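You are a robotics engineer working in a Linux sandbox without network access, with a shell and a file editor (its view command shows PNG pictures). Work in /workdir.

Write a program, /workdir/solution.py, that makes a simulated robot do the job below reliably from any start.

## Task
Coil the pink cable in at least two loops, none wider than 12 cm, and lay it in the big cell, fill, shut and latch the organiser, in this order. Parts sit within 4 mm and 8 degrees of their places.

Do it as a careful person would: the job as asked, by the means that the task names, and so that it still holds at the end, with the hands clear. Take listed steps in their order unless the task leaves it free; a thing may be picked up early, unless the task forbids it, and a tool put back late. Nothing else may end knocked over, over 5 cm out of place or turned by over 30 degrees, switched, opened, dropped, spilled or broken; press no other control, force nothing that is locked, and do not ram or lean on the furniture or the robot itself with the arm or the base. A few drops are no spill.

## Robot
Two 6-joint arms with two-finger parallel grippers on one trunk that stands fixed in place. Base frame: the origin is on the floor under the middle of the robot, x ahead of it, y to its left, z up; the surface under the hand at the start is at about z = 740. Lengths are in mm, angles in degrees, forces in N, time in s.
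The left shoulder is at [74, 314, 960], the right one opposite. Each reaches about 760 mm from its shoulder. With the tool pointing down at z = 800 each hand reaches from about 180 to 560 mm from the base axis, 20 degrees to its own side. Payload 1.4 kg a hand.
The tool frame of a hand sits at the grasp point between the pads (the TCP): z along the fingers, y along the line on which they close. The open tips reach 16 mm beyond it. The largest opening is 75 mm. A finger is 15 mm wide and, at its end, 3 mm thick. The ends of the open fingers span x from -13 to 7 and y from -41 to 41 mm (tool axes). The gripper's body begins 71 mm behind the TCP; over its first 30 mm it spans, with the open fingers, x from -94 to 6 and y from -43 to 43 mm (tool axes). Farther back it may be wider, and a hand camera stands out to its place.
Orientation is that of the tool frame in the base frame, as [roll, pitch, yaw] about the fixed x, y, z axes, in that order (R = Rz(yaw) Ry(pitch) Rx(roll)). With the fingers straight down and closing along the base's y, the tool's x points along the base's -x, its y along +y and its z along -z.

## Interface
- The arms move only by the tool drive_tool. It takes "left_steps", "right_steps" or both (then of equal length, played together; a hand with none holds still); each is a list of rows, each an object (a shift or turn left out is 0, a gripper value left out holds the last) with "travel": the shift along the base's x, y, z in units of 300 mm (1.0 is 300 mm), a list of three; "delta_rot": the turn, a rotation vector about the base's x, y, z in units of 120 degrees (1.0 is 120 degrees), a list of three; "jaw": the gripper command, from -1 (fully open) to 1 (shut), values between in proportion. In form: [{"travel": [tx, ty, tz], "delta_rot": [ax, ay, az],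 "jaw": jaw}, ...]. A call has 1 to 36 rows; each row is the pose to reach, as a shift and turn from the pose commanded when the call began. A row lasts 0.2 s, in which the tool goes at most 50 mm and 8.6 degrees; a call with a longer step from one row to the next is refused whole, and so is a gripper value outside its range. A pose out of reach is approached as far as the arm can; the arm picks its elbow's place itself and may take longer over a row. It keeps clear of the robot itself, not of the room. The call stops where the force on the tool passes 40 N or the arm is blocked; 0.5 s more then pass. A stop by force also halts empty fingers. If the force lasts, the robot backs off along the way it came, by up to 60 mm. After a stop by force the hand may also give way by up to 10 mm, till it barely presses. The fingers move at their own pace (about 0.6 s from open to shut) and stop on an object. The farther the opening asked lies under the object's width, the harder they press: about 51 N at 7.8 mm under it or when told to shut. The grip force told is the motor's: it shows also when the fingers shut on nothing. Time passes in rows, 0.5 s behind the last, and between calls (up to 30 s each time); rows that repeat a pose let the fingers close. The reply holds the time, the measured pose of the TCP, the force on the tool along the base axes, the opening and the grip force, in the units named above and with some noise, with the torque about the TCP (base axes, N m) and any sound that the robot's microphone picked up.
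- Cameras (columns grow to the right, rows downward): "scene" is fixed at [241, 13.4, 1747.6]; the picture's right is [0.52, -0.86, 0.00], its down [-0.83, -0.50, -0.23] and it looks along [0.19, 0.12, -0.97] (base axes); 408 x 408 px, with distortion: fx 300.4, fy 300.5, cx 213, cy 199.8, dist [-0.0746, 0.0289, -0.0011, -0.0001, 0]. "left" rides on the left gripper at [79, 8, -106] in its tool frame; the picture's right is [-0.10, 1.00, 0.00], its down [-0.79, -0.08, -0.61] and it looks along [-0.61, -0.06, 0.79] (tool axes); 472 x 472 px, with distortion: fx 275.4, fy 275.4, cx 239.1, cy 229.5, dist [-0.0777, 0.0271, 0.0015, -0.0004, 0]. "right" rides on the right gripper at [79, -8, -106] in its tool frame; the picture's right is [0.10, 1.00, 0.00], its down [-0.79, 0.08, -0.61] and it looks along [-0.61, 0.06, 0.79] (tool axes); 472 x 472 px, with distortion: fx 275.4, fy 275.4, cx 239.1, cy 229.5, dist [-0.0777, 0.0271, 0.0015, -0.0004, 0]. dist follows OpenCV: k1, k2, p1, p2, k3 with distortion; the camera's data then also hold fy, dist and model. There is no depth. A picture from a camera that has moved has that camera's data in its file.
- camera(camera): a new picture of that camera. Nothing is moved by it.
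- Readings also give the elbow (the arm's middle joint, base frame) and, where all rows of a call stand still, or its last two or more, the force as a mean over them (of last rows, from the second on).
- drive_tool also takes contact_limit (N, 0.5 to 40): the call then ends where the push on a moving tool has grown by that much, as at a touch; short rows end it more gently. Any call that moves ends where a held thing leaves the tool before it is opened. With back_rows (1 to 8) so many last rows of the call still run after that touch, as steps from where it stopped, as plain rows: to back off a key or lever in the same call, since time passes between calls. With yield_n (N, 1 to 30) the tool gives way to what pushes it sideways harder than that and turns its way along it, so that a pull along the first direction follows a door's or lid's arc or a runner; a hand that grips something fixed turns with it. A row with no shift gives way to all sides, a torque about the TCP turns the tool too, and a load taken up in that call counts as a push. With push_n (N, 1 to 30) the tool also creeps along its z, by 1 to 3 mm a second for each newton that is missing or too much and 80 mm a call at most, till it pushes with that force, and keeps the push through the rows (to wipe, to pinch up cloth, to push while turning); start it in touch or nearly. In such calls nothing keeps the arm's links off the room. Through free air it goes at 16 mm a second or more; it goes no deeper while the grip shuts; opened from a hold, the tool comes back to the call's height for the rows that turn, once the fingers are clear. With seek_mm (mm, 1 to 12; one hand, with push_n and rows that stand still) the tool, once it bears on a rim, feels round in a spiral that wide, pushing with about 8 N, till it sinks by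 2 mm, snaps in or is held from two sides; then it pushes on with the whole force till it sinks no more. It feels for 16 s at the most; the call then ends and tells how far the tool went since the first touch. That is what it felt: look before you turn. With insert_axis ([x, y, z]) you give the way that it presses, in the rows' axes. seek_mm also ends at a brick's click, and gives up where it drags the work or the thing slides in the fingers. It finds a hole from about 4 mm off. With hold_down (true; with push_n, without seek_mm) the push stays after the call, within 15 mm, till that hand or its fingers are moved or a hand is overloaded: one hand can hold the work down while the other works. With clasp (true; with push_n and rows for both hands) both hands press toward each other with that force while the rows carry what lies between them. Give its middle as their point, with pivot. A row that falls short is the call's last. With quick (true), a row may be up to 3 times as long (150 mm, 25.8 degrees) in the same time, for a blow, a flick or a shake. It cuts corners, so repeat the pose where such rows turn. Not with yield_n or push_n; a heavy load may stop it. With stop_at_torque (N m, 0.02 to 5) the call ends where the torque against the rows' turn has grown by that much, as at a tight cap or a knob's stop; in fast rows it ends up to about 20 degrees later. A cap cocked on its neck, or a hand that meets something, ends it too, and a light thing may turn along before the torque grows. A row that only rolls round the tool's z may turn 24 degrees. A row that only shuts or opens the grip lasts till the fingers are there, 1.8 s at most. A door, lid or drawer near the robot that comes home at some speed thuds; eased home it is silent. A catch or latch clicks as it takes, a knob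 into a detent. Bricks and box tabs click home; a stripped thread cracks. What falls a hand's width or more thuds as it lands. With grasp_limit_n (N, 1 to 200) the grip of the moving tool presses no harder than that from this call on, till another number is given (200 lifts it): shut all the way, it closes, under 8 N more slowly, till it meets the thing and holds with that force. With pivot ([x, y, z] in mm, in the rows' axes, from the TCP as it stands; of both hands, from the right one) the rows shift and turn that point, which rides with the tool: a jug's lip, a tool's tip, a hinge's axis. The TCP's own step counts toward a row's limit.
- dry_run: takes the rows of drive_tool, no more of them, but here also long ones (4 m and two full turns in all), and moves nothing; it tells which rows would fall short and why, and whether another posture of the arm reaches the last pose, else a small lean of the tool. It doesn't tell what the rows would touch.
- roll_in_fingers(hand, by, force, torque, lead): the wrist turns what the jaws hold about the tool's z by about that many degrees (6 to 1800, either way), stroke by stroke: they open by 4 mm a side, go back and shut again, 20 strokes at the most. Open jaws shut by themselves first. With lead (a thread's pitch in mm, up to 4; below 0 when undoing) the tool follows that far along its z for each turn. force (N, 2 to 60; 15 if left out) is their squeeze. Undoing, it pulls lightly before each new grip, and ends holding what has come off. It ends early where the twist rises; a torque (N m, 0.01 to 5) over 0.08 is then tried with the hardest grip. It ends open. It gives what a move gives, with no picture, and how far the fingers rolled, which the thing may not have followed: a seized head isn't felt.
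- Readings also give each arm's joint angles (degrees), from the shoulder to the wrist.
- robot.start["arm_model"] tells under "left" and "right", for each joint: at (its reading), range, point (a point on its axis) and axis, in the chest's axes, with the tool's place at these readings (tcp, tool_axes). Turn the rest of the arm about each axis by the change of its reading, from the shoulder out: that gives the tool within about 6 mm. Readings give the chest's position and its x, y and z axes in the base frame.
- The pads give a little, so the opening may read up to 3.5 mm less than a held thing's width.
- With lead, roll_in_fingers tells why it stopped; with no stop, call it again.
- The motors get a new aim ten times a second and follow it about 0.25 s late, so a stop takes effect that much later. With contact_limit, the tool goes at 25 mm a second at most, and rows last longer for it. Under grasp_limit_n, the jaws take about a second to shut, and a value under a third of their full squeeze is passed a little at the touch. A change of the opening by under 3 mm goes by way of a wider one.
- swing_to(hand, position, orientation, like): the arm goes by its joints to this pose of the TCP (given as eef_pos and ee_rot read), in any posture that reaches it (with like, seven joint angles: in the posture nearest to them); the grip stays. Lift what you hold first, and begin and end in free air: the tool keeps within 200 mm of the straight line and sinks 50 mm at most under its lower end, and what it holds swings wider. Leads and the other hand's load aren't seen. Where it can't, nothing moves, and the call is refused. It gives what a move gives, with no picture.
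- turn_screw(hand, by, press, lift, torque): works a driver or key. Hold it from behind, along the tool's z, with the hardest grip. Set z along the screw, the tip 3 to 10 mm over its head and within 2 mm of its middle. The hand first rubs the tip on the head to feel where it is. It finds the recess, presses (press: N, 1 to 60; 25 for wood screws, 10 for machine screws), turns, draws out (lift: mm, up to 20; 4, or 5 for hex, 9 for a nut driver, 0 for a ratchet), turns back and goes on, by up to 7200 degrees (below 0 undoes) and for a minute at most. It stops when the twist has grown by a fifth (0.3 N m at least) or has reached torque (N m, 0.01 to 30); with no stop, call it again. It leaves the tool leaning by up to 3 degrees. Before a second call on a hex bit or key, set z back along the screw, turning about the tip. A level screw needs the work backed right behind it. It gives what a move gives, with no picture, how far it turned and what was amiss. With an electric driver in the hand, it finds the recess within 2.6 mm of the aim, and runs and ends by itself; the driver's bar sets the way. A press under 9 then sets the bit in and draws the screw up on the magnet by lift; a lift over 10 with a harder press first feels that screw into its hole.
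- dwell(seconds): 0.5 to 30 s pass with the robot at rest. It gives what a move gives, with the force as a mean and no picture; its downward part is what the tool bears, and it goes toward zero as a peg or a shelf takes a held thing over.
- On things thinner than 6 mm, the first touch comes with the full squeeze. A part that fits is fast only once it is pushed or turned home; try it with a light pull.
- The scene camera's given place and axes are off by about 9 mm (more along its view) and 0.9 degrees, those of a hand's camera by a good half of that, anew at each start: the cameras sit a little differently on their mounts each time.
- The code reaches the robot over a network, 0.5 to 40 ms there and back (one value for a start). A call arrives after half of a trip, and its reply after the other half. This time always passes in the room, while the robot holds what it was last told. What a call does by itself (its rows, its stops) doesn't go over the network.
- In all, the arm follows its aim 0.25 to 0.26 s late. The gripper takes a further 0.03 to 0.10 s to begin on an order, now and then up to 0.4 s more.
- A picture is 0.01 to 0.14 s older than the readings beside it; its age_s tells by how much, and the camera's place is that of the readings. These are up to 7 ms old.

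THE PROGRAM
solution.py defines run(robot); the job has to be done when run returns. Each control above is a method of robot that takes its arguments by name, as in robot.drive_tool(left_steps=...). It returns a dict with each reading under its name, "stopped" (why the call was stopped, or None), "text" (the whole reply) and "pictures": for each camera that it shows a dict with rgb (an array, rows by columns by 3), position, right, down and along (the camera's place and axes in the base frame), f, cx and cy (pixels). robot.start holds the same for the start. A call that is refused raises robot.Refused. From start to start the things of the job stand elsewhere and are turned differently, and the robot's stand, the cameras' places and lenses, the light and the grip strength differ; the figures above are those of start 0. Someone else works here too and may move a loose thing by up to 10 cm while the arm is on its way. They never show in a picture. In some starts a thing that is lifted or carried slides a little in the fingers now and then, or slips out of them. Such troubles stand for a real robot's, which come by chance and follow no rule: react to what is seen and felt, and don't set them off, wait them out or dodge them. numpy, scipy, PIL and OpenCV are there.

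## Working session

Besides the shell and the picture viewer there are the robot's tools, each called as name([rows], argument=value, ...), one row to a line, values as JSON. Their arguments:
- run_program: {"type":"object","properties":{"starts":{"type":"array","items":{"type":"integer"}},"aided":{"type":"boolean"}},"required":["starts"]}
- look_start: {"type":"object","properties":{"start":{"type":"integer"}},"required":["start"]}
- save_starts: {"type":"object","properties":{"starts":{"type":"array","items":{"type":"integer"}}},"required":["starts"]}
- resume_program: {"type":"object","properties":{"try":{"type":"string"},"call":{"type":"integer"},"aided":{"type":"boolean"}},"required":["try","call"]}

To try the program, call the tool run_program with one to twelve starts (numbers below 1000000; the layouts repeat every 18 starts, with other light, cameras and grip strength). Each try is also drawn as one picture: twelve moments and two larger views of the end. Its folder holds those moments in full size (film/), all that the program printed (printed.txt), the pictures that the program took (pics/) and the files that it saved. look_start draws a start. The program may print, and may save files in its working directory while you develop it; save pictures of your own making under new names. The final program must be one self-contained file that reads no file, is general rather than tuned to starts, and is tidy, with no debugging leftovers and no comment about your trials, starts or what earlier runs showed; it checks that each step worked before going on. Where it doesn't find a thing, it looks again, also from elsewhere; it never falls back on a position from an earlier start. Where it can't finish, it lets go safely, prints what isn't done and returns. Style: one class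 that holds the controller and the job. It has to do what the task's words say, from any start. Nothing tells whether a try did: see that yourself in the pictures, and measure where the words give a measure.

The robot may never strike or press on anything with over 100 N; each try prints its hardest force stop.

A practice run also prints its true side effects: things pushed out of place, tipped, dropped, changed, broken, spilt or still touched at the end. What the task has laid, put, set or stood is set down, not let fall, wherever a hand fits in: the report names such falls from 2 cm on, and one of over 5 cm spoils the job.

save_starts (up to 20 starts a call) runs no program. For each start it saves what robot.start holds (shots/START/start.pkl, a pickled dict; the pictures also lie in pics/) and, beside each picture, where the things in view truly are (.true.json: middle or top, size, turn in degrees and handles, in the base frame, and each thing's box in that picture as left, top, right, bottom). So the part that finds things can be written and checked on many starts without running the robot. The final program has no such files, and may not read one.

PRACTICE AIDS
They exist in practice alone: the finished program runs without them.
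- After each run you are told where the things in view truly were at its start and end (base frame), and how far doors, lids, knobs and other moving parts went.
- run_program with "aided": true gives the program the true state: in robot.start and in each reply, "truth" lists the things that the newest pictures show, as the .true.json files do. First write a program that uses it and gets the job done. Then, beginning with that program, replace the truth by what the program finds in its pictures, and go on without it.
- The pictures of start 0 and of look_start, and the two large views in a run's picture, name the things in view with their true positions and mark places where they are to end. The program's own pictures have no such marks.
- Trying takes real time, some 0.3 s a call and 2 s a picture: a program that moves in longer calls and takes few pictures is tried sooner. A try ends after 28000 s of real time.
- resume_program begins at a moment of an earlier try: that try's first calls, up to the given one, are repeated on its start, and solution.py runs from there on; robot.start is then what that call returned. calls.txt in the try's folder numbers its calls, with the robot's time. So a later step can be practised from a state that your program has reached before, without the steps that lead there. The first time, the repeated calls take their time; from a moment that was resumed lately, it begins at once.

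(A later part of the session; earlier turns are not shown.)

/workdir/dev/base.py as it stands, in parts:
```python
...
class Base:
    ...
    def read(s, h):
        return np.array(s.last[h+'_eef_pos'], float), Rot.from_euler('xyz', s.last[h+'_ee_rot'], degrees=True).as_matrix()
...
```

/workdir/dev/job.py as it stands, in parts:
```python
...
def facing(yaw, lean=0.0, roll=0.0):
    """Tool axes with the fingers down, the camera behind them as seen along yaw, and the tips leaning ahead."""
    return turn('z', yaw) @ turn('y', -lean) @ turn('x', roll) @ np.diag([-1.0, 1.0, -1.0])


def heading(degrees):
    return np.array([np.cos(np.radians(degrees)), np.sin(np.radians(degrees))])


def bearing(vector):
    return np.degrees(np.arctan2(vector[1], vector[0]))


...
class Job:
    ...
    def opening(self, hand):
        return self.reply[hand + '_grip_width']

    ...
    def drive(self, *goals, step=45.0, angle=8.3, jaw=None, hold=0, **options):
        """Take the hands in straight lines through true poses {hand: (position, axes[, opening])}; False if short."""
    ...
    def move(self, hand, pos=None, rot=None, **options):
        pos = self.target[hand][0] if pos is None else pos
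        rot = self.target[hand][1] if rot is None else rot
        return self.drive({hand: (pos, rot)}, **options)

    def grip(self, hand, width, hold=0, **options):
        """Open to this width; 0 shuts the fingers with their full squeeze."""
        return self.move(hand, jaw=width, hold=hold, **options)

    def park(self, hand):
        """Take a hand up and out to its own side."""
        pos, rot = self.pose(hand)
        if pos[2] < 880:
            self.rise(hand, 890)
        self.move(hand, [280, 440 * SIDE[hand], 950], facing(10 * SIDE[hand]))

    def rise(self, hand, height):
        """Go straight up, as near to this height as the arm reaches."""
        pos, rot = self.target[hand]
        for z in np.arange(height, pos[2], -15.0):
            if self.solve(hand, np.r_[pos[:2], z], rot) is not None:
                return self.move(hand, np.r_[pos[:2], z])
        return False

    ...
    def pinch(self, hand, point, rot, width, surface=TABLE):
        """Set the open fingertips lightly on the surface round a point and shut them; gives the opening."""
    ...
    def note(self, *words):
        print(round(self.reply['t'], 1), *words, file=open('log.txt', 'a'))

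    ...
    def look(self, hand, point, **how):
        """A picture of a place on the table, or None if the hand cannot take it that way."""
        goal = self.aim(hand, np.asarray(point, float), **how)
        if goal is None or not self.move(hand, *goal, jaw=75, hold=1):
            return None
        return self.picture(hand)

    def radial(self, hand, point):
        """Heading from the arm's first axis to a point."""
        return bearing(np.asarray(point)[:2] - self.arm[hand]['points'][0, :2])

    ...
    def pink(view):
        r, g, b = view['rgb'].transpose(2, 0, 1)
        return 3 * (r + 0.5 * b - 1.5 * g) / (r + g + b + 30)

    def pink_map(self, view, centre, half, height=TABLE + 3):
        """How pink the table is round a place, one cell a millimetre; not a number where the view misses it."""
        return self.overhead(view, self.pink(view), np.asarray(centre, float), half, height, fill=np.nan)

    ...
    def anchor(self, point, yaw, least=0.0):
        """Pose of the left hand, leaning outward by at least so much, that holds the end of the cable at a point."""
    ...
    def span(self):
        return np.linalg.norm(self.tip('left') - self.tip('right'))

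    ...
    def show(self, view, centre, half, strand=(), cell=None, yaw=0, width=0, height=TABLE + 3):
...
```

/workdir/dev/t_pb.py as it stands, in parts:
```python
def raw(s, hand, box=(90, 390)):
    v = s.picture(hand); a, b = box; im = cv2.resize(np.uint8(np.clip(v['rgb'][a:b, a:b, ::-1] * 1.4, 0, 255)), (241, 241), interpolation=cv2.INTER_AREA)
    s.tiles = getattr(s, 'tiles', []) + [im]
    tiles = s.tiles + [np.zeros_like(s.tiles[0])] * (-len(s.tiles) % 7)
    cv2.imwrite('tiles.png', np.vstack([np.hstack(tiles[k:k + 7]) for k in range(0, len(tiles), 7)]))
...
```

```bash
cd /workdir; sed -n 240,345p dev/job.py; cat dev/t_slot.py; cat dev/hook.py dev/mk.sh
```

```text
        pos, rot = self.target[hand]
        for z in np.arange(height, pos[2], -15.0):
            if self.solve(hand, np.r_[pos[:2], z], rot) is not None:
                return self.move(hand, np.r_[pos[:2], z])
        return False

    def tip(self, hand):
        pos, rot = self.pose(hand)
        return pos + rot @ PAD

    def tilted(self, hand, point, yaw, tilt):
        """Tool axes for this yaw with the fingers pointing outward from the arm's first axis by tilt."""
        return turn(np.r_[heading(self.radial(hand, point) - 90), 0], tilt) @ facing(yaw)

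    def resting(self, hand, point, rot, width, surface):
        """Place of the TCP with the pads round a point and the lowest corner of the fingers on a surface."""
        low = TIP * -rot[2, 2] + 6 * abs(rot[2, 0]) + width / 2 * abs(rot[2, 1])
        return np.r_[np.asarray(point)[:2] - (rot @ PAD)[:2], surface + low + self.level[hand]]

    def stance(self, hand, point, yaw, surface=TABLE, clear=60.0):
        """The most upright tool axes, near this yaw, that reach a point and keep the wrist off what stands behind."""
        for lean, aside in sorted(product((0, 10, 20, 30, 38, 46), (0, -12, 12, -24, 24, -36, 36)),
                                  key=lambda option: option[0] + 1.5 * abs(option[1])):
            outward = np.sign(np.cos(np.radians(yaw + aside - self.radial(hand, point))))
            rot = facing(yaw + aside, lean * outward)
            pos = self.resting(hand, point, rot, 0, surface)
            front = (pos + np.array([[-130, 0, -130], [-94, 43, -71], [-94, -43, -71], CAMERA]) @ rot.T)[:, 0].max()
            if front < max(570, point[0] + 45) and all(self.reachable(hand, pos + [0, 0, up], rot) for up in (-8, clear)):
                return rot
        return None

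    def pinch(self, hand, point, rot, width, surface=TABLE):
        """Set the open fingertips lightly on the surface round a point and shut them; gives the opening."""
        pos = self.resting(hand, point, rot, width, surface)
        self.move(hand, pos + [0, 0, 45], rot, jaw=width)
        self.move(hand, pos + [0, 0, 9], step=20)
        lag = np.clip(self.pose(hand)[0] - self.target[hand][0], -8, 8)
        for deeper in (4, 8, 12):
            self.move(hand, pos - lag - [0, 0, deeper], step=5, hold=1)
            above = self.pose(hand)[0][2] - pos[2]
            if above + deeper > 2.0:
                break
        self.note('pinch', hand, np.round(point), width, 'lag', lag, 'err', self.pose(hand)[0] - pos, deeper, self.reply[hand + '_ft_force'])
        self.level[hand] += np.clip(above, -4, 1)
        self.move(hand, pos - lag + [0, 0, min(above, 1) - 2], jaw=0, hold=3)
        return self.opening(hand)

    def note(self, *words):
        print(round(self.reply['t'], 1), *words, file=open('log.txt', 'a'))

    # ---------------------------------------------------------------- pictures

    def picture(self, hand):
        """A picture of a hand's camera with the joint readings that go with it."""
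        self.reply = {**self.reply, **self.robot.camera(camera=hand)}
        shot = self.reply['pictures'][hand]
        rgb = np.asarray(shot['rgb'], np.float32)
        return dict(hand=hand, rgb=rgb, angles=self.angles(hand), tool=self.reading(hand),
                    focal=np.array([shot['f'], shot['fy']]), middle=np.array([shot['cx'], shot['cy']]),
                    dist=np.array(shot['dist'], float), pos=np.array(shot['position'], float),
                    rot=np.array([shot['right'], shot['down'], shot['along']], float).T,
                    bright=np.log(cv2.GaussianBlur(0.6 * rgb[..., 2] + 0.4 * rgb[..., 1], (0, 0), 0.7) + 25))

    def camera(self, view):
        """True place and axes of the camera that took a view."""
        hand, error = view['hand'], self.error[view['hand']]
        pos, rot = self.corrected(hand, view['angles'], view['pos'], view['rot'])
        tool = self.chain(hand, view['angles'] + error[:6])[1]
        return pos + tool @ error[6:9], spin(tool @ error[9:]) @ rot

    def project(self, view, points, camera=None):
        """Pixels of points in the base frame; those out of sight land outside the picture."""
        pos, rot = camera or self.camera(view)
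        local = (np.asarray(points, float) - pos) @ rot
        x, y = (local[..., k] / np.maximum(local[..., 2], 1e-3) for k in (0, 1))
        r2 = np.minimum(x * x + y * y, 3.0)
        k1, k2, p1, p2, k3 = view['dist']
        radial = 1 + r2 * (k1 + r2 * (k2 + r2 * k3))
        bent = np.stack([x * radial + 2 * p1 * x * y + p2 * (r2 + 2 * x * x),
                         y * radial + 2 * p2 * x * y + p1 * (r2 + 2 * y * y)], -1)
        return np.where((r2 < 3.0)[..., None], bent * view['focal'] + view['middle'], -99.0)

    def overhead(self, view, layer, centre, half, height, yaw=0.0, cell=1.0, fill=0.0):
        """A layer of a view on a level plane: rows run along yaw, columns to the left of it."""
        rows, cols = (np.arange(-(n // cell), n // cell + 1) * cell for n in np.broadcast_to(half, 2))
        flat = centre[:2] + rows[:, None, None] * heading(yaw) + cols[None, :, None] * heading(yaw + 90)
        pixels = self.project(view, np.dstack([flat, np.full(flat.shape[:2], height)])).astype(np.float32)
        return cv2.remap(layer, pixels[..., 0], pixels[..., 1], cv2.INTER_LINEAR, borderValue=fill)

    def aim(self, hand, point, yaw=0.0, lean=0.0, roll=0.0, height=920.0):
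        """A reachable pose, leaning more if need be, whose camera has the point in the clear part of its picture."""
        for extra in (0, 10, 20, 30, 40):
            rot = facing(yaw, lean + extra, roll)
            eye, ray = rot @ CAMERA, rot @ np.array([-0.28, 0.0, 0.96])
            pos = np.r_[point[:2] - eye[:2] + ray[:2] * (height + eye[2] - TABLE) / ray[2], height]
            if (pos + rot @ [-130, 0, -130])[0] < 570 and self.reachable(hand, pos, rot):
                return pos, rot
        return None

    def look(self, hand, point, **how):
        """A picture of a place on the table, or None if the hand cannot take it that way."""
        goal = self.aim(hand, np.asarray(point, float), **how)
        if goal is None or not self.move(hand, *goal, jaw=75, hold=1):
            return None
        return self.picture(hand)


def raw(s, hand, box=(90, 390)):
    v = s.picture(hand); a, b = box; im = cv2.resize(np.uint8(np.clip(v['rgb'][a:b, a:b, ::-1] * 1.4, 0, 255)), (241, 241), interpolation=cv2.INTER_AREA)
    s.tiles = getattr(s, 'tiles', []) + [im]
    tiles = s.tiles + [np.zeros_like(s.tiles[0])] * (-len(s.tiles) % 7)
    cv2.imwrite('tiles.png', np.vstack([np.hstack(tiles[k:k + 7]) for k in range(0, len(tiles), 7)]))
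def clearance(s, point):
    d = np.asarray(point)[..., :2] - s.box[:2]
    left, back = d @ heading(s.box[2] + 90), d @ heading(s.box[2])
    return np.hypot(np.maximum(np.abs(left - 33) - 102, 0), np.maximum(np.abs(back - 70) - 142, 0))
def handspot(s):
    c = [np.array([x, y], float) for x in range(360, 420, 10) for y in range(-330, -40, 10)]
    c = [p for p in c if clearance(s, p + np.outer([0, 60, 120], heading(-90))).min() > 50 and p[1] < s.box[1]]
    return min(c, key=lambda p: np.linalg.norm(p - [60, 300]))
def test(s, robot):
    import os
    views = s.survey()
    pickle.dump(dict(views=views, error=s.error, box=s.box, start={k: v for k, v in robot.start.items() if k != 'pictures'}), open('cal.pkl', 'wb'))
    low, angle, gap, adv = [(25, 95, 8, 14), (25, 110, 8, 20), (60, 140, 20, 14), (30, 85, 8, 11)][int(os.getcwd().split('start')[-1]) // 18 % 4]
    s.note('variant', low, angle, gap, adv)
    plug = s.find_plug('right', [(420, -200), (480, -360), (480, -60)], lambda p: p[2] < 13.5)
    s.take_plug('right', plug)
    spot = np.array([320., -60]); rot = facing(110)
    pos = s.resting('right', spot, rot, 32, TABLE + 4)
    s.move('right', pos + [0, 0, 40], rot); s.move('right', pos, step=12)
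    s.grip('right', 32); s.rise('right', 850)
    s.move('right', [330, -420, 900], facing(-20))
    plug = s.find_plug('left', [spot, spot + [30, 0], spot + [0, -40], spot + [-30, 20]], lambda p: np.linalg.norm(p[0] - spot) < 70 and p[2] < 14)
    s.note(plug)
    if not s.take_plug('left', plug, 180): return s.note('no left')
    L0 = np.array([390., -50])
    s.move('left', *s.anchor(np.r_[L0, 800], -110, 30)); s.move('left', *s.anchor(np.r_[L0, 785], -110, 48), step=20)
    view = s.look('right', L0 + [-30, -150], yaw=0, height=930)
    top = s.pink_map(view, L0 + [-50, -100], 220); pink = np.argwhere(np.nan_to_num(top) > 0.5) - 220 + L0 + [-50, -100]
    point, course = s.trailing(view, 170)
    near = pink[np.linalg.norm(pink - point, axis=1) < 14]; point = near.mean(0)
    s.note('strand', point, course)
    rot = facing(np.clip(course + 40, -60, -10))
    pos = s.resting('right', point, rot, 70, TABLE)
    if not (s.move('right', pos + [0, -60, 70], rot, jaw=70) and s.move('right', pos + [0, 0, 35], rot) and s.move('right', pos + [0, 0, 9], step=20)): return
    lag = np.clip(s.pose('right')[0] - s.target['right'][0], -8, 8)
    for deeper in (4, 8, 12):
        s.move('right', pos - lag - [0, 0, deeper], step=5, hold=1)
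        above = s.pose('right')[0][2] - pos[2]
        if above + deeper > 2.0: break
    s.level['right'] += np.clip(above, -4, 4)
    s.grip('right', gap, hold=2)
    floor = s.target['right'][0][2] + 1
    s.note('slot', point, course, lag, above, deeper, floor); raw(s, 'right')
    pickle.dump(dict(error=s.error, box=s.box, level=s.level), open('state.pkl', 'wb')); s.note('BOTH')
    bench = np.array([400., -400]); end = np.array([400., 470])
    us = np.linspace(0, 1, 400)
    Ss = point + (bench - point) * np.minimum(1, 3 * us)[:, None]; Ps = L0 + (end - L0) * us[:, None]
    ds = np.linalg.norm(Ps - Ss, axis=1)
    def pair(d, beta):
        k = min(np.searchsorted(ds, d), 399); S, P, u = Ss[k], Ps[k], us[k]; pull = bearing(P - S)
        return {'right': (np.r_[S, floor + 2], facing(pull - 180 + beta)), 'left': s.anchor(np.r_[P, 755 + 0.2 * ds[k]], min(pull - 180, -110 + 40 * u), 48 * (1 - u))}
    s.drive(pair(ds[0] + 15, low))
    marks = np.arange(ds[0] + 15, 862, adv)
    for n in range(0, len(marks), 2):
        goals = [g for d in marks[n:n + 2] for g in (pair(d, angle), pair(d, angle), pair(d + 0.5 * adv, low), pair(d + adv, low))]
        ok = s.drive(*goals, quick=True, angle=24)
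        if n % 6 == 0 or not ok: s.note('draw', round(s.span()), s.reply['left_ft_force'], s.reply['right_ft_force'], s.opening('right'), s.pose('right')[0] - s.target['right'][0])
        if n % 12 == 6: raw(s, 'right')
        if not ok: return
    s.grip('right', 0, hold=3); s.note('held', s.opening('right'))
    s.move('right', s.target['right'][0] + [0, 0, 12])
    C = bench + [20, 0]; R = 42
    s.drive(*[{'right': (np.r_[C + R * heading(y - 90), floor + 12], facing(y)), 'left': s.anchor([400, 470 - 25 - 1.0 * (y + 90), 900], -90, 0)} for y in range(-60, 91, 30)], step=20)
    s.move('right', s.target['right'][0] - [0, 0, 7], step=10); s.grip('right', 30); s.rise('right', 850)
    for y in (265, 130, 0):
        s.move('left', *s.anchor((400, y, 820), -90, 0), step=20)
        v = s.look('right', (410, -350), yaw=0, height=950)
        if v: s.show(v, np.array([410, -330]), 200)


import pickle, traceback
def run(robot):
    np.set_printoptions(precision=1, suppress=True, linewidth=200, legacy='1.25')
    if 'RESUME' in globals():
        now = robot.start; robot.start = pickle.load(open(f'/workdir/runs/{RESUME}/cal.pkl', 'rb'))['start']; s = Job(robot)
        s.__dict__.update(pickle.load(open(f'/workdir/runs/{RESUME}/{globals().get("STATE", "state")}.pkl', 'rb'))); s.reply = {**s.reply, **now}
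        s.command = {h: s.reading(h) for h in HANDS}; s.target = {h: s.pose(h) for h in HANDS}
    else: s = Job(robot)
    try: test(s, robot)
    except Exception: s.note(traceback.format_exc()[-900:]); print('EXC')
cd /workdir; cat dev/job.py dev/$1.py dev/hook.py > solution.py; python -m py_compile solution.py
```

```bash
cd /workdir; cat dev/t_pb.py; cat dev/rod.py; cat dev/sim_lay.py
```

```text
def raw(s, hand, box=(90, 390)):
    v = s.picture(hand); a, b = box; im = cv2.resize(np.uint8(np.clip(v['rgb'][a:b, a:b, ::-1] * 1.4, 0, 255)), (241, 241), interpolation=cv2.INTER_AREA)
    s.tiles = getattr(s, 'tiles', []) + [im]
    tiles = s.tiles + [np.zeros_like(s.tiles[0])] * (-len(s.tiles) % 7)
    cv2.imwrite('tiles.png', np.vstack([np.hstack(tiles[k:k + 7]) for k in range(0, len(tiles), 7)]))
def clearance(s, point):
    d = np.asarray(point)[..., :2] - s.box[:2]
    left, back = d @ heading(s.box[2] + 90), d @ heading(s.box[2])
    return np.hypot(np.maximum(np.abs(left - 33) - 102, 0), np.maximum(np.abs(back - 70) - 142, 0))
def handspot(s):
    c = [np.array([x, y], float) for x in range(360, 420, 10) for y in range(-330, -40, 10)]
    c = [p for p in c if clearance(s, p + np.outer([0, 60, 120], heading(-90))).min() > 50 and p[1] < s.box[1]]
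    return min(c, key=lambda p: np.linalg.norm(p - [60, 300]))
def test(s, robot):
    import os
    views = s.survey()
    pickle.dump(dict(views=views, error=s.error, box=s.box, start={k: v for k, v in robot.start.items() if k != 'pictures'}), open('cal.pkl', 'wb'))
    low, angle, gap, adv = [(15, 85, 9, 15), (15, 100, 9, 19), (10, 70, 9, 12), (25, 110, 9, 15)][int(os.getcwd().split('start')[-1]) // 18 % 4]
    s.note('variant', low, angle, gap, adv)
    plug = s.find_plug('right', [(420, -200), (480, -360), (480, -60)], lambda p: p[2] < 13.5)
    s.take_plug('right', plug)
    spot = np.array([320., -70]); rot = facing(100)
    pos = s.resting('right', spot, rot, 32, TABLE + 4)
    s.move('right', pos + [0, 0, 40], rot); s.move('right', pos, step=12)
    s.grip('right', 22, hold=2); s.rise('right', 850)
    s.move('right', [330, -420, 900], facing(-20))
    plug = s.find_plug('left', [spot, spot + [30, 0], spot + [0, -40], spot + [-30, 20]], lambda p: np.linalg.norm(p[0] - spot) < 90 and p[2] < 14)
    s.note(plug)
    if not s.take_plug('left', plug, 180): return s.note('no left')
    L0 = np.array([390., -50])
    s.move('left', *s.anchor(np.r_[L0, 800], -110, 30)); s.move('left', *s.anchor(np.r_[L0, 785], -110, 48), step=20)
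    view = s.look('right', L0 + [-30, -150], yaw=0, height=930)
    top = s.pink_map(view, L0 + [-50, -100], 220); pink = np.argwhere(np.nan_to_num(top) > 0.5) - 220 + L0 + [-50, -100]
    point, course = s.trailing(view, 170)
    near = pink[np.linalg.norm(pink - point, axis=1) < 14]; point = near.mean(0)
    s.note('strand', point, course)
    rot = facing(np.clip(course + 40, -60, -10))
    pos = s.resting('right', point, rot, 70, TABLE)
    if not (s.move('right', pos + [0, -60, 70], rot, jaw=70) and s.move('right', pos + [0, 0, 35], rot) and s.move('right', pos + [0, 0, 9], step=20)): return
    lag = np.clip(s.pose('right')[0] - s.target['right'][0], -8, 8)
    for deeper in (4, 8, 12):
        s.move('right', pos - lag - [0, 0, deeper], step=5, hold=1)
        above = s.pose('right')[0][2] - pos[2]
        if above + deeper > 2.0: break
    s.level['right'] += np.clip(above, -4, 4)
    s.grip('right', gap, hold=2)
    floor = s.target['right'][0][2] + 1
    s.note('slot', point, course, lag, above, deeper, floor); raw(s, 'right')
    pickle.dump(dict(error=s.error, box=s.box, level=s.level), open('state.pkl', 'wb')); s.note('BOTH')
    bench = np.array([400., -400]); end = np.array([400., 470])
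    end = np.array([400., 500]); us = np.linspace(0, 1, 900)
    Ss = point + (bench - point) * np.minimum(1, 3 * us)[:, None]; Ps = L0 + (end - L0) * us[:, None]
    Ps = np.c_[Ps, 745 + 0.24 * np.linalg.norm(Ps - Ss, axis=1)]
    ds = np.linalg.norm(Ps - np.c_[Ss, 742 + 0 * us], axis=1)
    def pair(d, beta, jaw, extra=0):
        k = min(np.searchsorted(ds, d), 899); S, P, u = Ss[k], Ps[k], us[k]; pull = bearing(P[:2] - S)
        line = (P - np.r_[S, 742]) / ds[k]
        return {'right': (np.r_[S, floor + 3], facing(pull - 180 + beta), jaw), 'left': s.anchor(P + extra * line, min(pull - 180, -110 + 40 * u), 48 * (1 - u))}
    d, extra, n = ds[0] + 15, 22, 0
    s.drive(pair(d, low, gap), pair(d, low, 0), pair(d, angle, 0, extra))
    while s.span() < 800 and d < 850:
        goals = []
        for _ in range(2):
            goals += [pair(d, low, 0), pair(d, low, gap), pair(d + adv, low, gap), pair(d + adv, low, gap), pair(d + adv, low + 10, 0), pair(d + adv, angle, 0, extra), pair(d + adv, angle, 0, extra)]
            d += adv
        ok = s.drive(*goals, quick=True, angle=24.5)
        lag = d + extra - s.span()
        extra = np.clip(extra + 0.6 * (18 - lag), 10, 70)
        if n % 3 == 0 or not ok: s.note('draw', round(d), round(s.span()), round(lag), round(extra), s.reply['left_ft_force'], s.opening('right'))
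        if n % 8 == 4: raw(s, 'right')
        n += 1
        if not ok: return
    s.drive(pair(d, low + 20, 0)); s.note('DRAWN', s.span())
    pickle.dump(dict(error=s.error, box=s.box, level=s.level), open('state.pkl', 'wb'))
    s.move('right', s.target['right'][0] + [0, 0, 8])
    C = bench + [30, 10]; R = 45
    s.drive(*[{'right': (np.r_[C + R * heading(y - 90), floor + 14], facing(y)), 'left': s.anchor([400, 380 - 1.2 * (y + 60), 880], -90, 0)} for y in range(-60, 91, 30)], step=20)
    s.move('right', s.target['right'][0] - [0, 0, 7], step=10); s.grip('right', 30); s.rise('right', 850)
    for y, yaw in ((100, -100), (-40, -130), (-150, -160)):
        s.move('left', *s.anchor((380, y, 800), yaw, 0), step=20)
        if y < -100: s.move('left', *s.anchor((380, y, 755), yaw, 0), step=20); s.grip('left', 40); s.park('left')
        v = s.look('right', (370, -330 if y > -100 else -260), yaw=0, height=980)
        if v: s.show(v, np.array([400, -280]), 220)
import numpy as np, mujoco, cv2
from scipy.spatial.transform import Rotation as Rot
from scipy.interpolate import splprep, splev
def resample(P,n):
    P=np.asarray(P,float); s=np.r_[0,np.cumsum(np.linalg.norm(np.diff(P,axis=0),axis=1))]
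    t=np.linspace(0,s[-1],n); return np.c_[[np.interp(t,s,P[:,k]) for k in range(P.shape[1])]].T
def smooth(P,n=400):
    t,u=splprep(np.asarray(P,float).T,s=0); return np.array(splev(np.linspace(0,1,n),t)).T
def quat(R): return Rot.from_matrix(R).as_quat()[[3,0,1,2]]
class Rod:
    """shape: 2D polyline (mm) from the wide plug's back to the small plug's back. z=0 is the table."""
    def __init__(s,shape,Lgb=80,gj=0.7,mu=0.6,mub=0.4,ky=1/45,mw=0.2,ms=0.08,n=44,L=885,box=None,dt=0.002,keep=1.0):
        P=resample(shape,n+1); e=np.diff(P,axis=0); a=np.unwrap(np.arctan2(e[:,1],e[:,0]))
        a=np.r_[a[0],a,a[-1]]; l=L/n/1000; rho=0.02; EI=rho*9.81*(Lgb/1000)**3; s.EI=EI
        s.n=n; s.l=l; s.ky=ky*1000*l
        lens=np.r_[0.038,np.full(n,l),0.028]; s.lens=lens; mid=(n+2)//2; s.mid=mid
        k=EI/l; dmp=k*0.02; arm=max(k*dt*dt*1.0,2e-8)
        def geom(i,sg):
            c=sg*lens[i]/2
            if i==0: return f'<geom type="box" pos="{c} 0 0" size="0.019 0.0075 0.004" mass="{mw*rho}"/>'
            if i==n+1: return f'<geom type="box" pos="{c} 0 0" size="0.014 0.0055 0.003" mass="{ms*rho}"/>'
            return f'<geom type="capsule" fromto="0 0 0 {sg*lens[i]} 0 0" size="0.0019" mass="{rho*l}"/>'
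        def J(i): return ''.join(f'<joint name="{ax}{i}" axis="{v}" stiffness="{k*g}" damping="{dmp*g}" armature="{arm}"/>' for ax,v,g in (('z','0 0 1',1),('y','0 1 0',1),('x','1 0 0',gj)))
        fw=''.join(f'<body name="b{i}" pos="{lens[i-1]} 0 0">{J(i)}{geom(i,1)}' for i in range(mid+1,n+2))+'</body>'*(n+1-mid)
        bw=''.join(f'<body name="b{i}" pos="{0 if i==mid-1 else -lens[i+1]} 0 0">{J(i)}{geom(i,-1)}' for i in range(mid-1,-1,-1))+'</body>'*mid
        B=''
        if box is not None:
            w=lambda x,y,sx,sy,z=.0135,sz=.0135: f'<geom type="box" pos="{x} {y} {z}" size="{sx} {sy} {sz}" friction="{mub}" priority="2" contype="1" conaffinity="0"/>'
            B=f'<body pos="{box[0]/1000} {box[1]/1000} 0" euler="0 0 {box[2]}">'+w(0,.0335,.064,.1015,-.003,.005)+w(.063,.0335,.001,.1015)+w(-.063,.0335,.001,.1015)+w(0,-.067,.064,.001)+w(0,.067,.064,.001)+w(0,.134,.064,.001)+w(0,.1,.001,.033)+w(.031,.1,.028,.028,.012,.01)+\
              f'<geom type="box" pos="0.131 .0335 .0165" euler="0 8.4 0" size=".065 .1015 .002" friction="{mub}" priority="2" contype="1" conaffinity="0"/></body>'
        H=''.join(f'<body name="h{h}" mocap="true" pos="0 0 2"/>'+''.join(f'<body name="f{h}{j}" mocap="true" pos="0 {j} 3"><geom type="box" size="0.005 0.002 0.03" pos="0 0 0.03" friction="0.8" priority="3" contype="1" conaffinity="0"/></body>' for j in (0,1)) for h in (0,1))
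        E=''.join(f'<weld name="w{h}_{i}" body1="h{h}" body2="b{i}" active="false" solref="0.004 1" solimp="0.999 0.9999 0.001" torquescale="0.05"/>' for h in (0,1) for i in range(n+2))
        xml=f'''<mujoco><option timestep="{dt}" integrator="implicitfast" cone="elliptic" impratio="10" tolerance="1e-6" iterations="20" jacobian="sparse"/>
<default><geom friction="{mu}" solref="0.005 1" solimp="0.97 0.995 0.001"/></default>
<worldbody><geom type="plane" size="2 2 .1" priority="1" contype="1" conaffinity="0"/>{B}{H}<body name="b{mid}"><freejoint/>{geom(mid,1)}{fw}{bw}</body></worldbody><equality>{E}</equality></mujoco>'''
        s.m=m=mujoco.MjModel.from_xml_string(xml); s.d=d=mujoco.MjData(m); s.box=box
        s.bid=np.array([m.body(f'b{i}').id for i in range(n+2)])
        ids=[i for i in range(n+2) if i!=mid]
        s.qz=np.array([m.joint(f'z{i}').qposadr[0] for i in ids]); s.qy=s.qz+1; s.qx=s.qz+2
        ang=np.array([a[i]-a[i-1] if i>mid else a[i]-a[i+1] for i in ids])
        d.qpos[s.qz]=ang; m.qpos_spring[s.qz]=ang*keep
        d.qpos[:3]=[*(P[mid-1]/1000),0.004]; d.qpos[3:7]=[np.cos(a[mid]/2),0,0,np.sin(a[mid]/2)]
        s.hand=[None,None]; s.log=[]; s.hp=[None,None]
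        s.run(0.3)
    def pts(s):
        X=s.d.xpos[s.bid]; A=s.d.xmat[s.bid].reshape(-1,3,3)[:,:,0]; m=s.mid
        return 1000*np.vstack([X[:m]-A[:m]*s.lens[:m,None],X[m:],X[-1]+A[-1]*s.lens[-1]])
    def seg(s,i):
        P=s.pts(); return (P[i]+P[i+1])/2, s.d.xmat[s.bid[i]].reshape(3,3).copy()
    def plastic(s):
        q,r=s.d.qpos,s.m.qpos_spring; dz,dy=q[s.qz]-r[s.qz],q[s.qy]-r[s.qy]; n=np.hypot(dz,dy)+1e-9
        f=np.maximum(0,1-s.ky/n); r[s.qz]+=f*dz; r[s.qy]+=f*dy
    def run(s,T,fn=None):
        n=max(1,int(round(T/s.m.opt.timestep)))
        for k in range(n):
            if fn: fn((k+1)/n)
            mujoco.mj_step(s.m,s.d)
            if k%10==0: s.plastic()
    def setp(s,h,p,R):
        s.hp[h]=(np.array(p,float),R); s.d.mocap_pos[3*h]=np.array(p)/1000; s.d.mocap_quat[3*h]=quat(R)
    def grab(s,h,segs,p=None,R=None):
        segs=np.atleast_1d(segs); c,Rs=s.seg(segs[0])
        if p is None: p=c
        if R is None: R=Rot.from_euler('z',np.arctan2(Rs[1,0],Rs[0,0])).as_matrix()
        s.setp(h,p,R)
        for i in segs:
            e=s.m.equality(f'w{h}_{i}').id; b=s.bid[i]; Rb=s.d.xmat[b].reshape(3,3); c=s.seg(i)[0]/1000
            s.m.eq_data[e,:3]=Rb.T@(c-s.d.xpos[b]); s.m.eq_data[e,3:6]=R.T@(c-np.array(p)/1000); s.m.eq_data[e,6:10]=quat(R.T@Rb); s.d.eq_active[e]=1
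    def release(s,h):
        s.d.eq_active[h*(s.n+2):(h+1)*(s.n+2)]=0; s.hp[h]=None
    def move(s,T,*tg):
        """tg: (h, p, rotvec degrees)"""
        st=[(h,s.hp[h][0],np.array(p,float),s.hp[h][1],np.radians(rv)) for h,p,rv in tg]
        def fn(u):
            for h,p0,p1,R0,rv in st: s.setp(h,p0+(p1-p0)*u,Rot.from_rotvec(rv*u).as_matrix()@R0)
        s.run(T,fn)
    def snap(s,t=''): s.log.append((t,s.pts(),[None if h is None else h[0].copy() for h in s.hp]))
def draw(log,box=None,c=(0,0),span=400,size=260,cols=6):
    ims=[]
    for t,P,H in log:
        k=size/span; im=np.full((size+size//2,size,3),245,np.uint8)
        tp=lambda p:(int((size/2-(p[1]-c[1])*k)*16),int((size/2-(p[0]-c[0])*k)*16)); sd=lambda p:(tp(p)[0],int((size*1.5-4-p[2]*k)*16))
        if box is not None:
            R=Rot.from_euler('z',box[2],degrees=True).as_matrix()[:2,:2]
            Q=np.array([[62,66],[62,-66],[-62,-66],[-62,66]])@R.T+box[:2]
            cv2.polylines(im,[np.int32([tp(q) for q in Q])],True,(90,90,90),1,cv2.LINE_AA,4)
            cv2.rectangle(im,sd([0,box[1]+66,27]),sd([0,box[1]-66,0]),(90,90,90),1,cv2.LINE_AA,4)
        for i in np.argsort(P[1:,2]+P[:-1,2]):
            z=(P[i,2]+P[i+1,2])/2; col=(140,60,230) if z<12 else (0,150,230) if z<27 else (200,120,0)
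            w=4 if i==0 else 3 if i==len(P)-2 else 1
            cv2.line(im,tp(P[i]),tp(P[i+1]),col,w,cv2.LINE_AA,4); cv2.line(im,sd(P[i]),sd(P[i+1]),col,w,cv2.LINE_AA,4)
        for h in H:
            if h is not None: cv2.circle(im,tp(h),60,(0,140,0),1,cv2.LINE_AA,4)
        cv2.putText(im,str(t),(3,12),0,0.4,(0,0,0),1); im[:,-1]=0; im[-1]=0; ims.append(im)
    while len(ims)%cols: ims.append(np.zeros_like(ims[0]))
    return np.vstack([np.hstack(ims[r:r+cols]) for r in range(0,len(ims),cols)])
px1=[(292,130),(290,155),(285,180),(268,205),(240,217),(200,221),(160,218),(125,225),(95,245),(78,275),(68,310),(57,410),(64,455),(85,495),(125,522),(170,538),(260,555),(340,565),(400,568),(450,562),(490,548),(520,520),(545,472),(555,420),(558,360),(555,320),(538,287),(510,265),(465,254),(420,240),(396,218),(386,190),(386,160),(390,138)]
S1=smooth([(543-v*.6,-83-u*.6) for u,v in px1])
px13=[(68,138),(55,163),(44,188),(22,202),(0,212),(-17,235),(-14,263),(0,283),(30,314),(62,337),(100,346),(140,342),(200,318),(260,293),(300,272),(320,238),(314,202),(285,178),(235,164),(200,168),(175,187),(155,210),(132,219),(113,210),(109,188),(120,168)]
S13=smooth([(533-v,12-u) for u,v in px13])
import sys; sys.path.insert(0,'/workdir/dev')
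from rod import *
from multiprocessing import Pool
hd=lambda a:np.array([np.cos(np.radians(a)),np.sin(np.radians(a))])
def metrics(P):
    c=P[:,:2].mean(0); a=np.unwrap(np.arctan2(*(P[:,:2]-c).T[::-1])); D=np.linalg.norm(P[:,None,:2]-P[None,:,:2],axis=2)
    out=((abs(P[:,0])>63)|(abs(P[:,1])>67)).sum()
    return f'w{(a[-1]-a[0])/2/np.pi:.2f} D{D[1:-1,1:-1].max():.0f} z{P[:,2].max():.0f} out{out}'
def make(R0=None,shape=S1,box=(0,0,0),**kw):
    sh=shape-shape[0]+[60,-260]
    r=Rod(sh,**{**dict(Lgb=98,gj=1,mu=0.65,ky=1/50,mw=0.15,box=box),**kw})
    return r
def curl(r,R0):
    ids=[i for i in range(r.n+2) if i!=r.mid]
    r.m.qpos_spring[r.qz]=[(r.l*1000/R0)*(1 if i>r.mid else -1) for i in ids]; r.m.qpos_spring[r.qy]=0
def yaw_of(r,h): R=r.hp[h][1]; return np.degrees(np.arctan2(R[1,0],R[0,0]))
def trial(a):
    R0,rho,lead,c,Rl=a
    r=make(shape=S13); n=r.n
    r.grab(0,[n+1]); r.grab(1,[0])
    y0,y1=yaw_of(r,0),yaw_of(r,1)%360; y0=y0%360; y0+=360*(y0<200)
    # wide plug: tangent 180 at the left of the cell (phi=90); the small plug hangs above
    phi0=90
    r.move(1.5,(0,r.hp[0][0]+[0,0,400],[0,0,0]),(1,r.hp[1][0]+[0,0,70],[0,0,0]))
    r.move(2,(0,[-40,0,790],[0,0,270-y0]),(1,[15,45,70],[0,0,180-y1])); yt=270
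    if R0: curl(r,R0)
    r.move(1,(1,[15,45,8],[0,0,0]),(0,[-40,0,770],[0,0,0])); r.snap('start')
    k=0
    for s in np.arange(110,900,30.):
        phi=phi0+np.degrees(s/Rl); rem=900-s; f=min(1,rem/200)
        p=np.r_[(rho*f+45*(1-f))*hd(phi+lead*f),max(rem-c*f,0)*(0.6+0.4*f)+14]
        yw=phi+90
        r.move(0.45,(0,p,[0,0,yw-yt])); yt=yw; k+=1
        if k==3: r.release(1)
        if k%4==0: r.snap(int(s))
    r.release(0); r.run(1.5); r.snap(metrics(r.pts())); r.log[0]=(str(a),)+r.log[0][1:]
    return r.log
if __name__=='__main__':
    A=eval(sys.argv[1])
    with Pool(2) as p: L=p.map(trial,A)
    for a,l in zip(A,L): print(a,l[-1][0])
    cv2.imwrite('/workdir/v/a.png',np.vstack([draw(l,box=np.array([0,0,0.]),span=330,size=170,cols=len(l)) for l in L]))
```

View /workdir/start0/pics/000_scene.png

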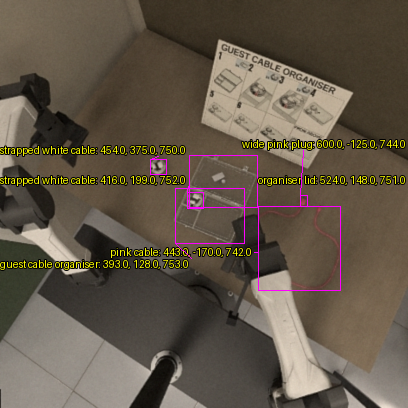

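```bash
cd /workdir; ls runs | tail -12; for d in runs/035_start*; do echo $d; grep -v -e box -e pinch -e plug $d/log.txt | cut -c1-170; done; cat dev/tiles.sh; sh dev/tiles.sh 035
```

```text
034_start13
034_start31
034_start49
034_start67
035_start13
035_start31
035_start49
035_start67
036_start13
036_start31
036_start49
036_start67
runs/035_start13
37.1 variant 25 95 8 14
46.9 held 9.9
62.1 (array([360.8, -87.4]), 12.369125761265629, 13.0)
71.3 held 9.9
77.6 strand [ 393.  -221.3] -124.68164037300436
84.8 slot [ 393.  -221.3] -124.68164037300436 [2.2 0.7 5. ] 0.44676229068863904 4 746.1719785108425
84.8 BOTH
89.4 draw 214 [0.5, -1.8, -1.6] [-0.6, 2.4, 0.2] 7.6 [5.7 7.7 4.4]
100.8 draw 295 [-0.8, 0.1, -0.6] [1.8, 0.9, 1.5] 7.6 [6.6 8.4 4.6]
112.2 draw 357 [0.7, -3.8, -1.9] [2.5, 4.0, 0.9] 7.6 [ 2.7 19.5  4.6]
123.5 draw 444 [0.8, -3.4, -3.0] [0.3, 3.4, 1.7] 7.6 [ 1.5 17.8  4.5]
134.9 draw 543 [0.1, -2.1, -2.0] [1.6, 0.5, 3.1] 7.6 [ 3.  11.4  4.2]
146.2 draw 636 [-1.2, 0.3, -1.8] [1.9, 1.1, 2.8] 7.6 [2.9 8.9 4.2]
157.5 draw 735 [-1.4, 0.3, -1.8] [2.1, -0.2, 1.5] 7.6 [ 3.7 -0.4  4. ]
168.9 draw 821 [-2.3, -0.5, -1.6] [0.3, -1.4, 1.9] 7.6 [ 3.2 -0.4  3.8]
178.7 draw 880 [-2.4, -1.2, -0.8] [1.9, 1.0, 3.6] 7.6 [4.2 6.4 4.1]
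180.2 held 3.4
runs/035_start31
35.3 variant 25 110 8 20
45.2 held 9.8
63.9 None
63.9 Traceback (most recent call last):
  File "solution.py", line 736, in run
    try: test(s, robot)
         ~~~~^^^^^^^^^^
  File "solution.py", line 681, in test
           ~~~~~~~~~~~^^^^^^^^^^^^^^^^^^^
    ^^^^^^^^^^^^^^^^^^^^^^
TypeError: cannot unpack non-iterable NoneType object

runs/035_start49
34.1 variant 60 140 20 14
44.5 held 9.9
59.6 (array([344.9, -85.2]), 9.512750160181916, 13.0)
68.8 held 9.9
75.2 strand [ 390.4 -223.9] -124.69074239666037
83.2 slot [ 390.4 -223.9] -124.69074239666037 [1.4 1.3 3.7] 0.752033791123381 4 747.0082371434323
83.2 BOTH
89.2 draw 216 [1.6, -1.0, -1.8] [1.2, 1.9, 2.4] 19.1 [2.5 5.9 3.9]
102.8 draw 281 [1.7, -2.3, -1.2] [1.3, 3.1, 1.7] 19.1 [ 4.6 16.2  4.5]
116.5 draw 346 [1.0, -5.2, -1.9] [0.3, 4.4, 1.4] 19.4 [ 0.9 24.9  4.9]
130.2 draw 430 [1.7, -5.4, -2.5] [0.7, 4.1, 1.9] 19.4 [-0.5 24.4  6.5]
143.9 draw 545 [0.5, -2.2, -1.8] [0.8, 2.0, 0.4] 19.1 [ 1.7 10.1  3.7]
157.6 draw 634 [0.1, -2.9, -1.6] [1.9, 1.5, 1.6] 19.1 [3.7 9.2 3.4]
171.3 draw 724 [-1.1, -0.9, -0.4] [1.7, 1.3, 3.7] 19.1 [4.3 7.1 3.5]
185.0 draw 808 [-2.9, -1.7, -0.7] [0.1, 0.9, 0.1] 19.1 [2.6 7.8 3.7]
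196.7 draw 876 [-0.5, -1.1, -0.5] [0.7, 1.3, 1.2] 19.4 [2.3 6.  4.5]
198.2 held 1.7
runs/035_start67
33.9 variant 30 85 8 11
43.6 held 9.9
58.7 (array([343.7, -80.8]), 12.555138663974807, 13.0)
67.7 held 9.9
74.1 strand [ 390.8 -221.4] -124.68997083807119
81.7 slot [ 390.8 -221.4] -124.68997083807119 [0.8 0.7 4.8] 0.5686652483680064 4 746.6085110610181
81.7 BOTH
86.2 draw 210 [0.4, -2.6, -2.1] [0.9, 0.9, 2.2] 7.3 [1.7 3.8 4.4]
97.5 draw 273 [-0.1, -1.5, -1.9] [0.8, 0.9, 2.5] 7.3 [5.5 6.5 4.3]
108.9 draw 317 [0.9, -4.3, -2.1] [0.7, 2.8, 2.8] 7.3 [ 3.7 17.9  4.6]
120.1 draw 367 [0.9, -5.9, -1.7] [1.8, 4.7, 2.4] 7.3 [ 0.2 26.4  4.8]
131.4 draw 432 [1.1, -4.8, -1.2] [0.2, 5.4, 1.0] 7.5 [-0.6 27.7  4.8]
142.6 draw 517 [1.0, -3.5, -1.0] [1.3, 2.5, 3.0] 7.3 [ 1.1 19.   4.5]
153.9 draw 591 [0.4, -3.0, -1.3] [1.0, 2.0, 2.2] 7.3 [ 2.2 14.5  4.2]
165.1 draw 681 [-0.5, -1.4, -1.2] [1.1, -0.7, 3.3] 7.0 [2.9 2.2 3.7]
176.4 draw 741 [-1.4, -1.2, -0.4] [1.5, 1.0, 3.1] 7.3 [4.1 5.9 3.8]
187.7 draw 808 [-1.8, 0.4, -0.7] [1.0, 2.4, 3.0] 7.0 [ 2.6 10.3  3.9]
199.0 draw 881 [-2.9, -1.8, -0.4] [1.5, 0.5, 2.4] 7.0 [4.6 5.2 3.8]
200.3 held 3.5
cd /workdir; python - "$@" <<'P'
import cv2,numpy as np,glob,sys
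I=[cv2.imread(f) for f in sorted(glob.glob(f'runs/{sys.argv[1]}_start*/{sys.argv[2] if len(sys.argv)>2 else "tiles"}.png'))]
print(sorted(glob.glob(f'runs/{sys.argv[1]}_start*/tiles.png')))
cv2.imwrite('v/a.png',np.vstack([np.vstack([i,np.full((4,i.shape[1],3),255,np.uint8)]) for i in I]))
P
['runs/035_start13/tiles.png', 'runs/035_start49/tiles.png', 'runs/035_start67/tiles.png']
```

View /workdir/v/a.png

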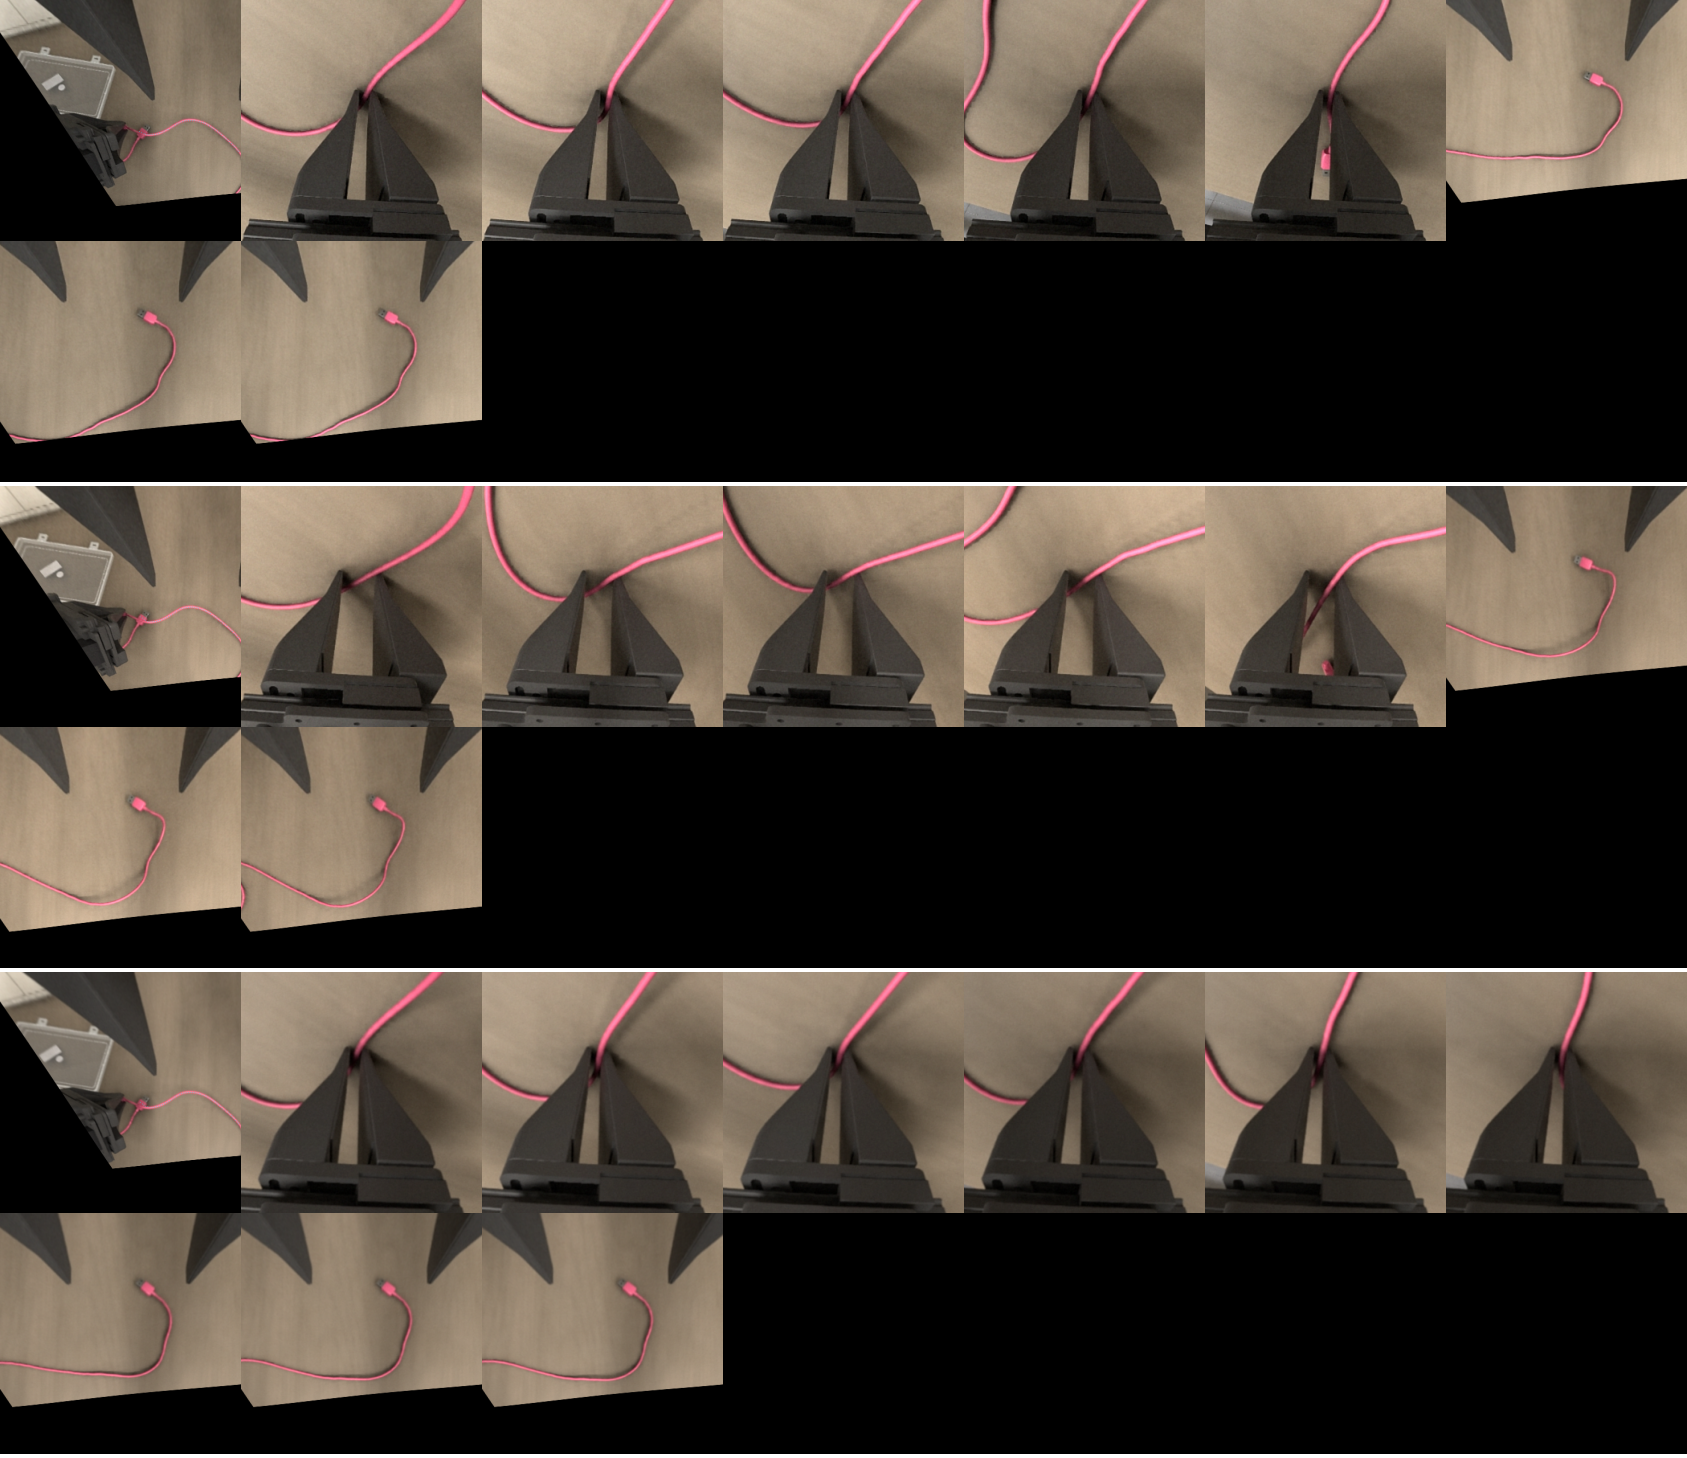

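```bash
cd /workdir
python - <<'P'
t=open('dev/t_pb.py').read()
head=t[:t.index("    bench = np.array([400., -400])")]
head=head.replace("[(15, 85, 9, 15), (15, 100, 9, 19), (10, 70, 9, 12), (25, 110, 9, 15)]","[(70, 70, 20, 14), (55, 60, 13, 14), (85, 60, 27, 16), (70, 40, 20, 12)]")
body='''    bench = np.array([400., -400])
    end = np.array([400., 500]); us = np.linspace(0, 1, 900)
    Ss = point + (bench - point) * np.minimum(1, 3 * us)[:, None]; Ps = L0 + (end - L0) * us[:, None]
    Ps = np.c_[Ps, 750 + 0.17 * np.linalg.norm(Ps - Ss, axis=1)]
    ds = np.linalg.norm(Ps - np.c_[Ss, 742 + 0 * us], axis=1)
    def pair(d, beta):
        k = min(np.searchsorted(ds, d), 899); S, P, u = Ss[k], Ps[k], us[k]; pull = bearing(P[:2] - S)
        return {'right': (np.r_[S, floor + 2], facing(min(pull - 180 + beta, s.radial('right', S) + 108))), 'left': s.anchor(P, min(pull - 180, -110 + 40 * u), 48 * (1 - u))}
    d, n = ds[0] + 15, 0
    s.drive(pair(d, low))
    while s.span() < 835 and d < 880:
        goals = []
        for _ in range(2):
            goals += [pair(d + 0.3 * adv, low), pair(d + 0.6 * adv, low + angle), pair(d + adv, low + angle)]
            d += adv
        ok = s.drive(*goals, quick=True, angle=24.5)
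        lag = d - s.span()
        if lag > 45: d -= 0.5 * (lag - 45) + adv
        low = np.clip(low + np.clip(0.8 * (20 - lag), -12, 8), 30, 125)
        if n % 2 == 0 or not ok: s.note('draw', round(d), round(s.span()), round(lag), 'low', round(low), s.reply['left_ft_force'])
        if n % 6 == 4: raw(s, 'right')
        n += 1
        if not ok or n > 45: return
    s.grip('right', 0, hold=3); s.note('DRAWN', s.span(), s.opening('right'))
    pickle.dump(dict(error=s.error, box=s.box, level=s.level), open('state.pkl', 'wb'))
    s.move('left', *s.anchor([400, 420, 840], -90, 0), step=20)
    R = 45; S = bench + [-20, 10]
    def roll(S, y0):
        s.move('right', s.target['right'][0] + [0, 0, 10])
        s.drive(*[{'right': (np.r_[S + [R, R * np.radians(th) * 0.6] + R * heading(180 + th), floor + 14], facing(y0 + th))} for th in np.arange(30, 185 - (y0 + 90), 30.)], step=20)
        s.move('right', s.target['right'][0] - [0, 0, 7], step=10); s.grip('right', 30); s.rise('right', 850)
        v = s.look('right', (410, -330), yaw=0, height=950)
        s.show(v, np.array([410, -320]), 200)
        return v
    v = roll(S, -90)
    for k in range(2):
        top = s.pink_map(v, np.array([410, -320]), 200); pink = np.argwhere(np.nan_to_num(top) > 0.5) - 200 + np.array([410, -320])
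        row = pink[np.abs(pink[:, 1] - (pink[:, 1].min() + 75)) < 2]
        if not len(row): break
        S = row[row[:, 0] < row[:, 0].min() + 6].mean(0)
        s.note('regrip', S, s.pinch('right', S, facing(-90), 30))
        s.move('left', *s.anchor([400, 340 - 110 * k, 840], -90, 0), step=20)
        v = roll(S, -90)
    for y, yaw in ((60, -100), (-40, -130), (-130, -160)):
        s.move('left', *s.anchor((380, y, 860), yaw, 0), step=20)
        if y < -100: s.move('right', [330, -480, 950], facing(-20)); s.move('left', *s.anchor((380, y, 755), yaw, 0), step=20); s.grip('left', 40); s.park('left')
    v = s.look('right', (370, -260), yaw=0, height=980)
    if v: s.show(v, np.array([400, -260]), 220)
'''
open('dev/t_fb.py','w').write(head+body)
P
sh dev/mk.sh t_fb
```

```text
(no output)
```

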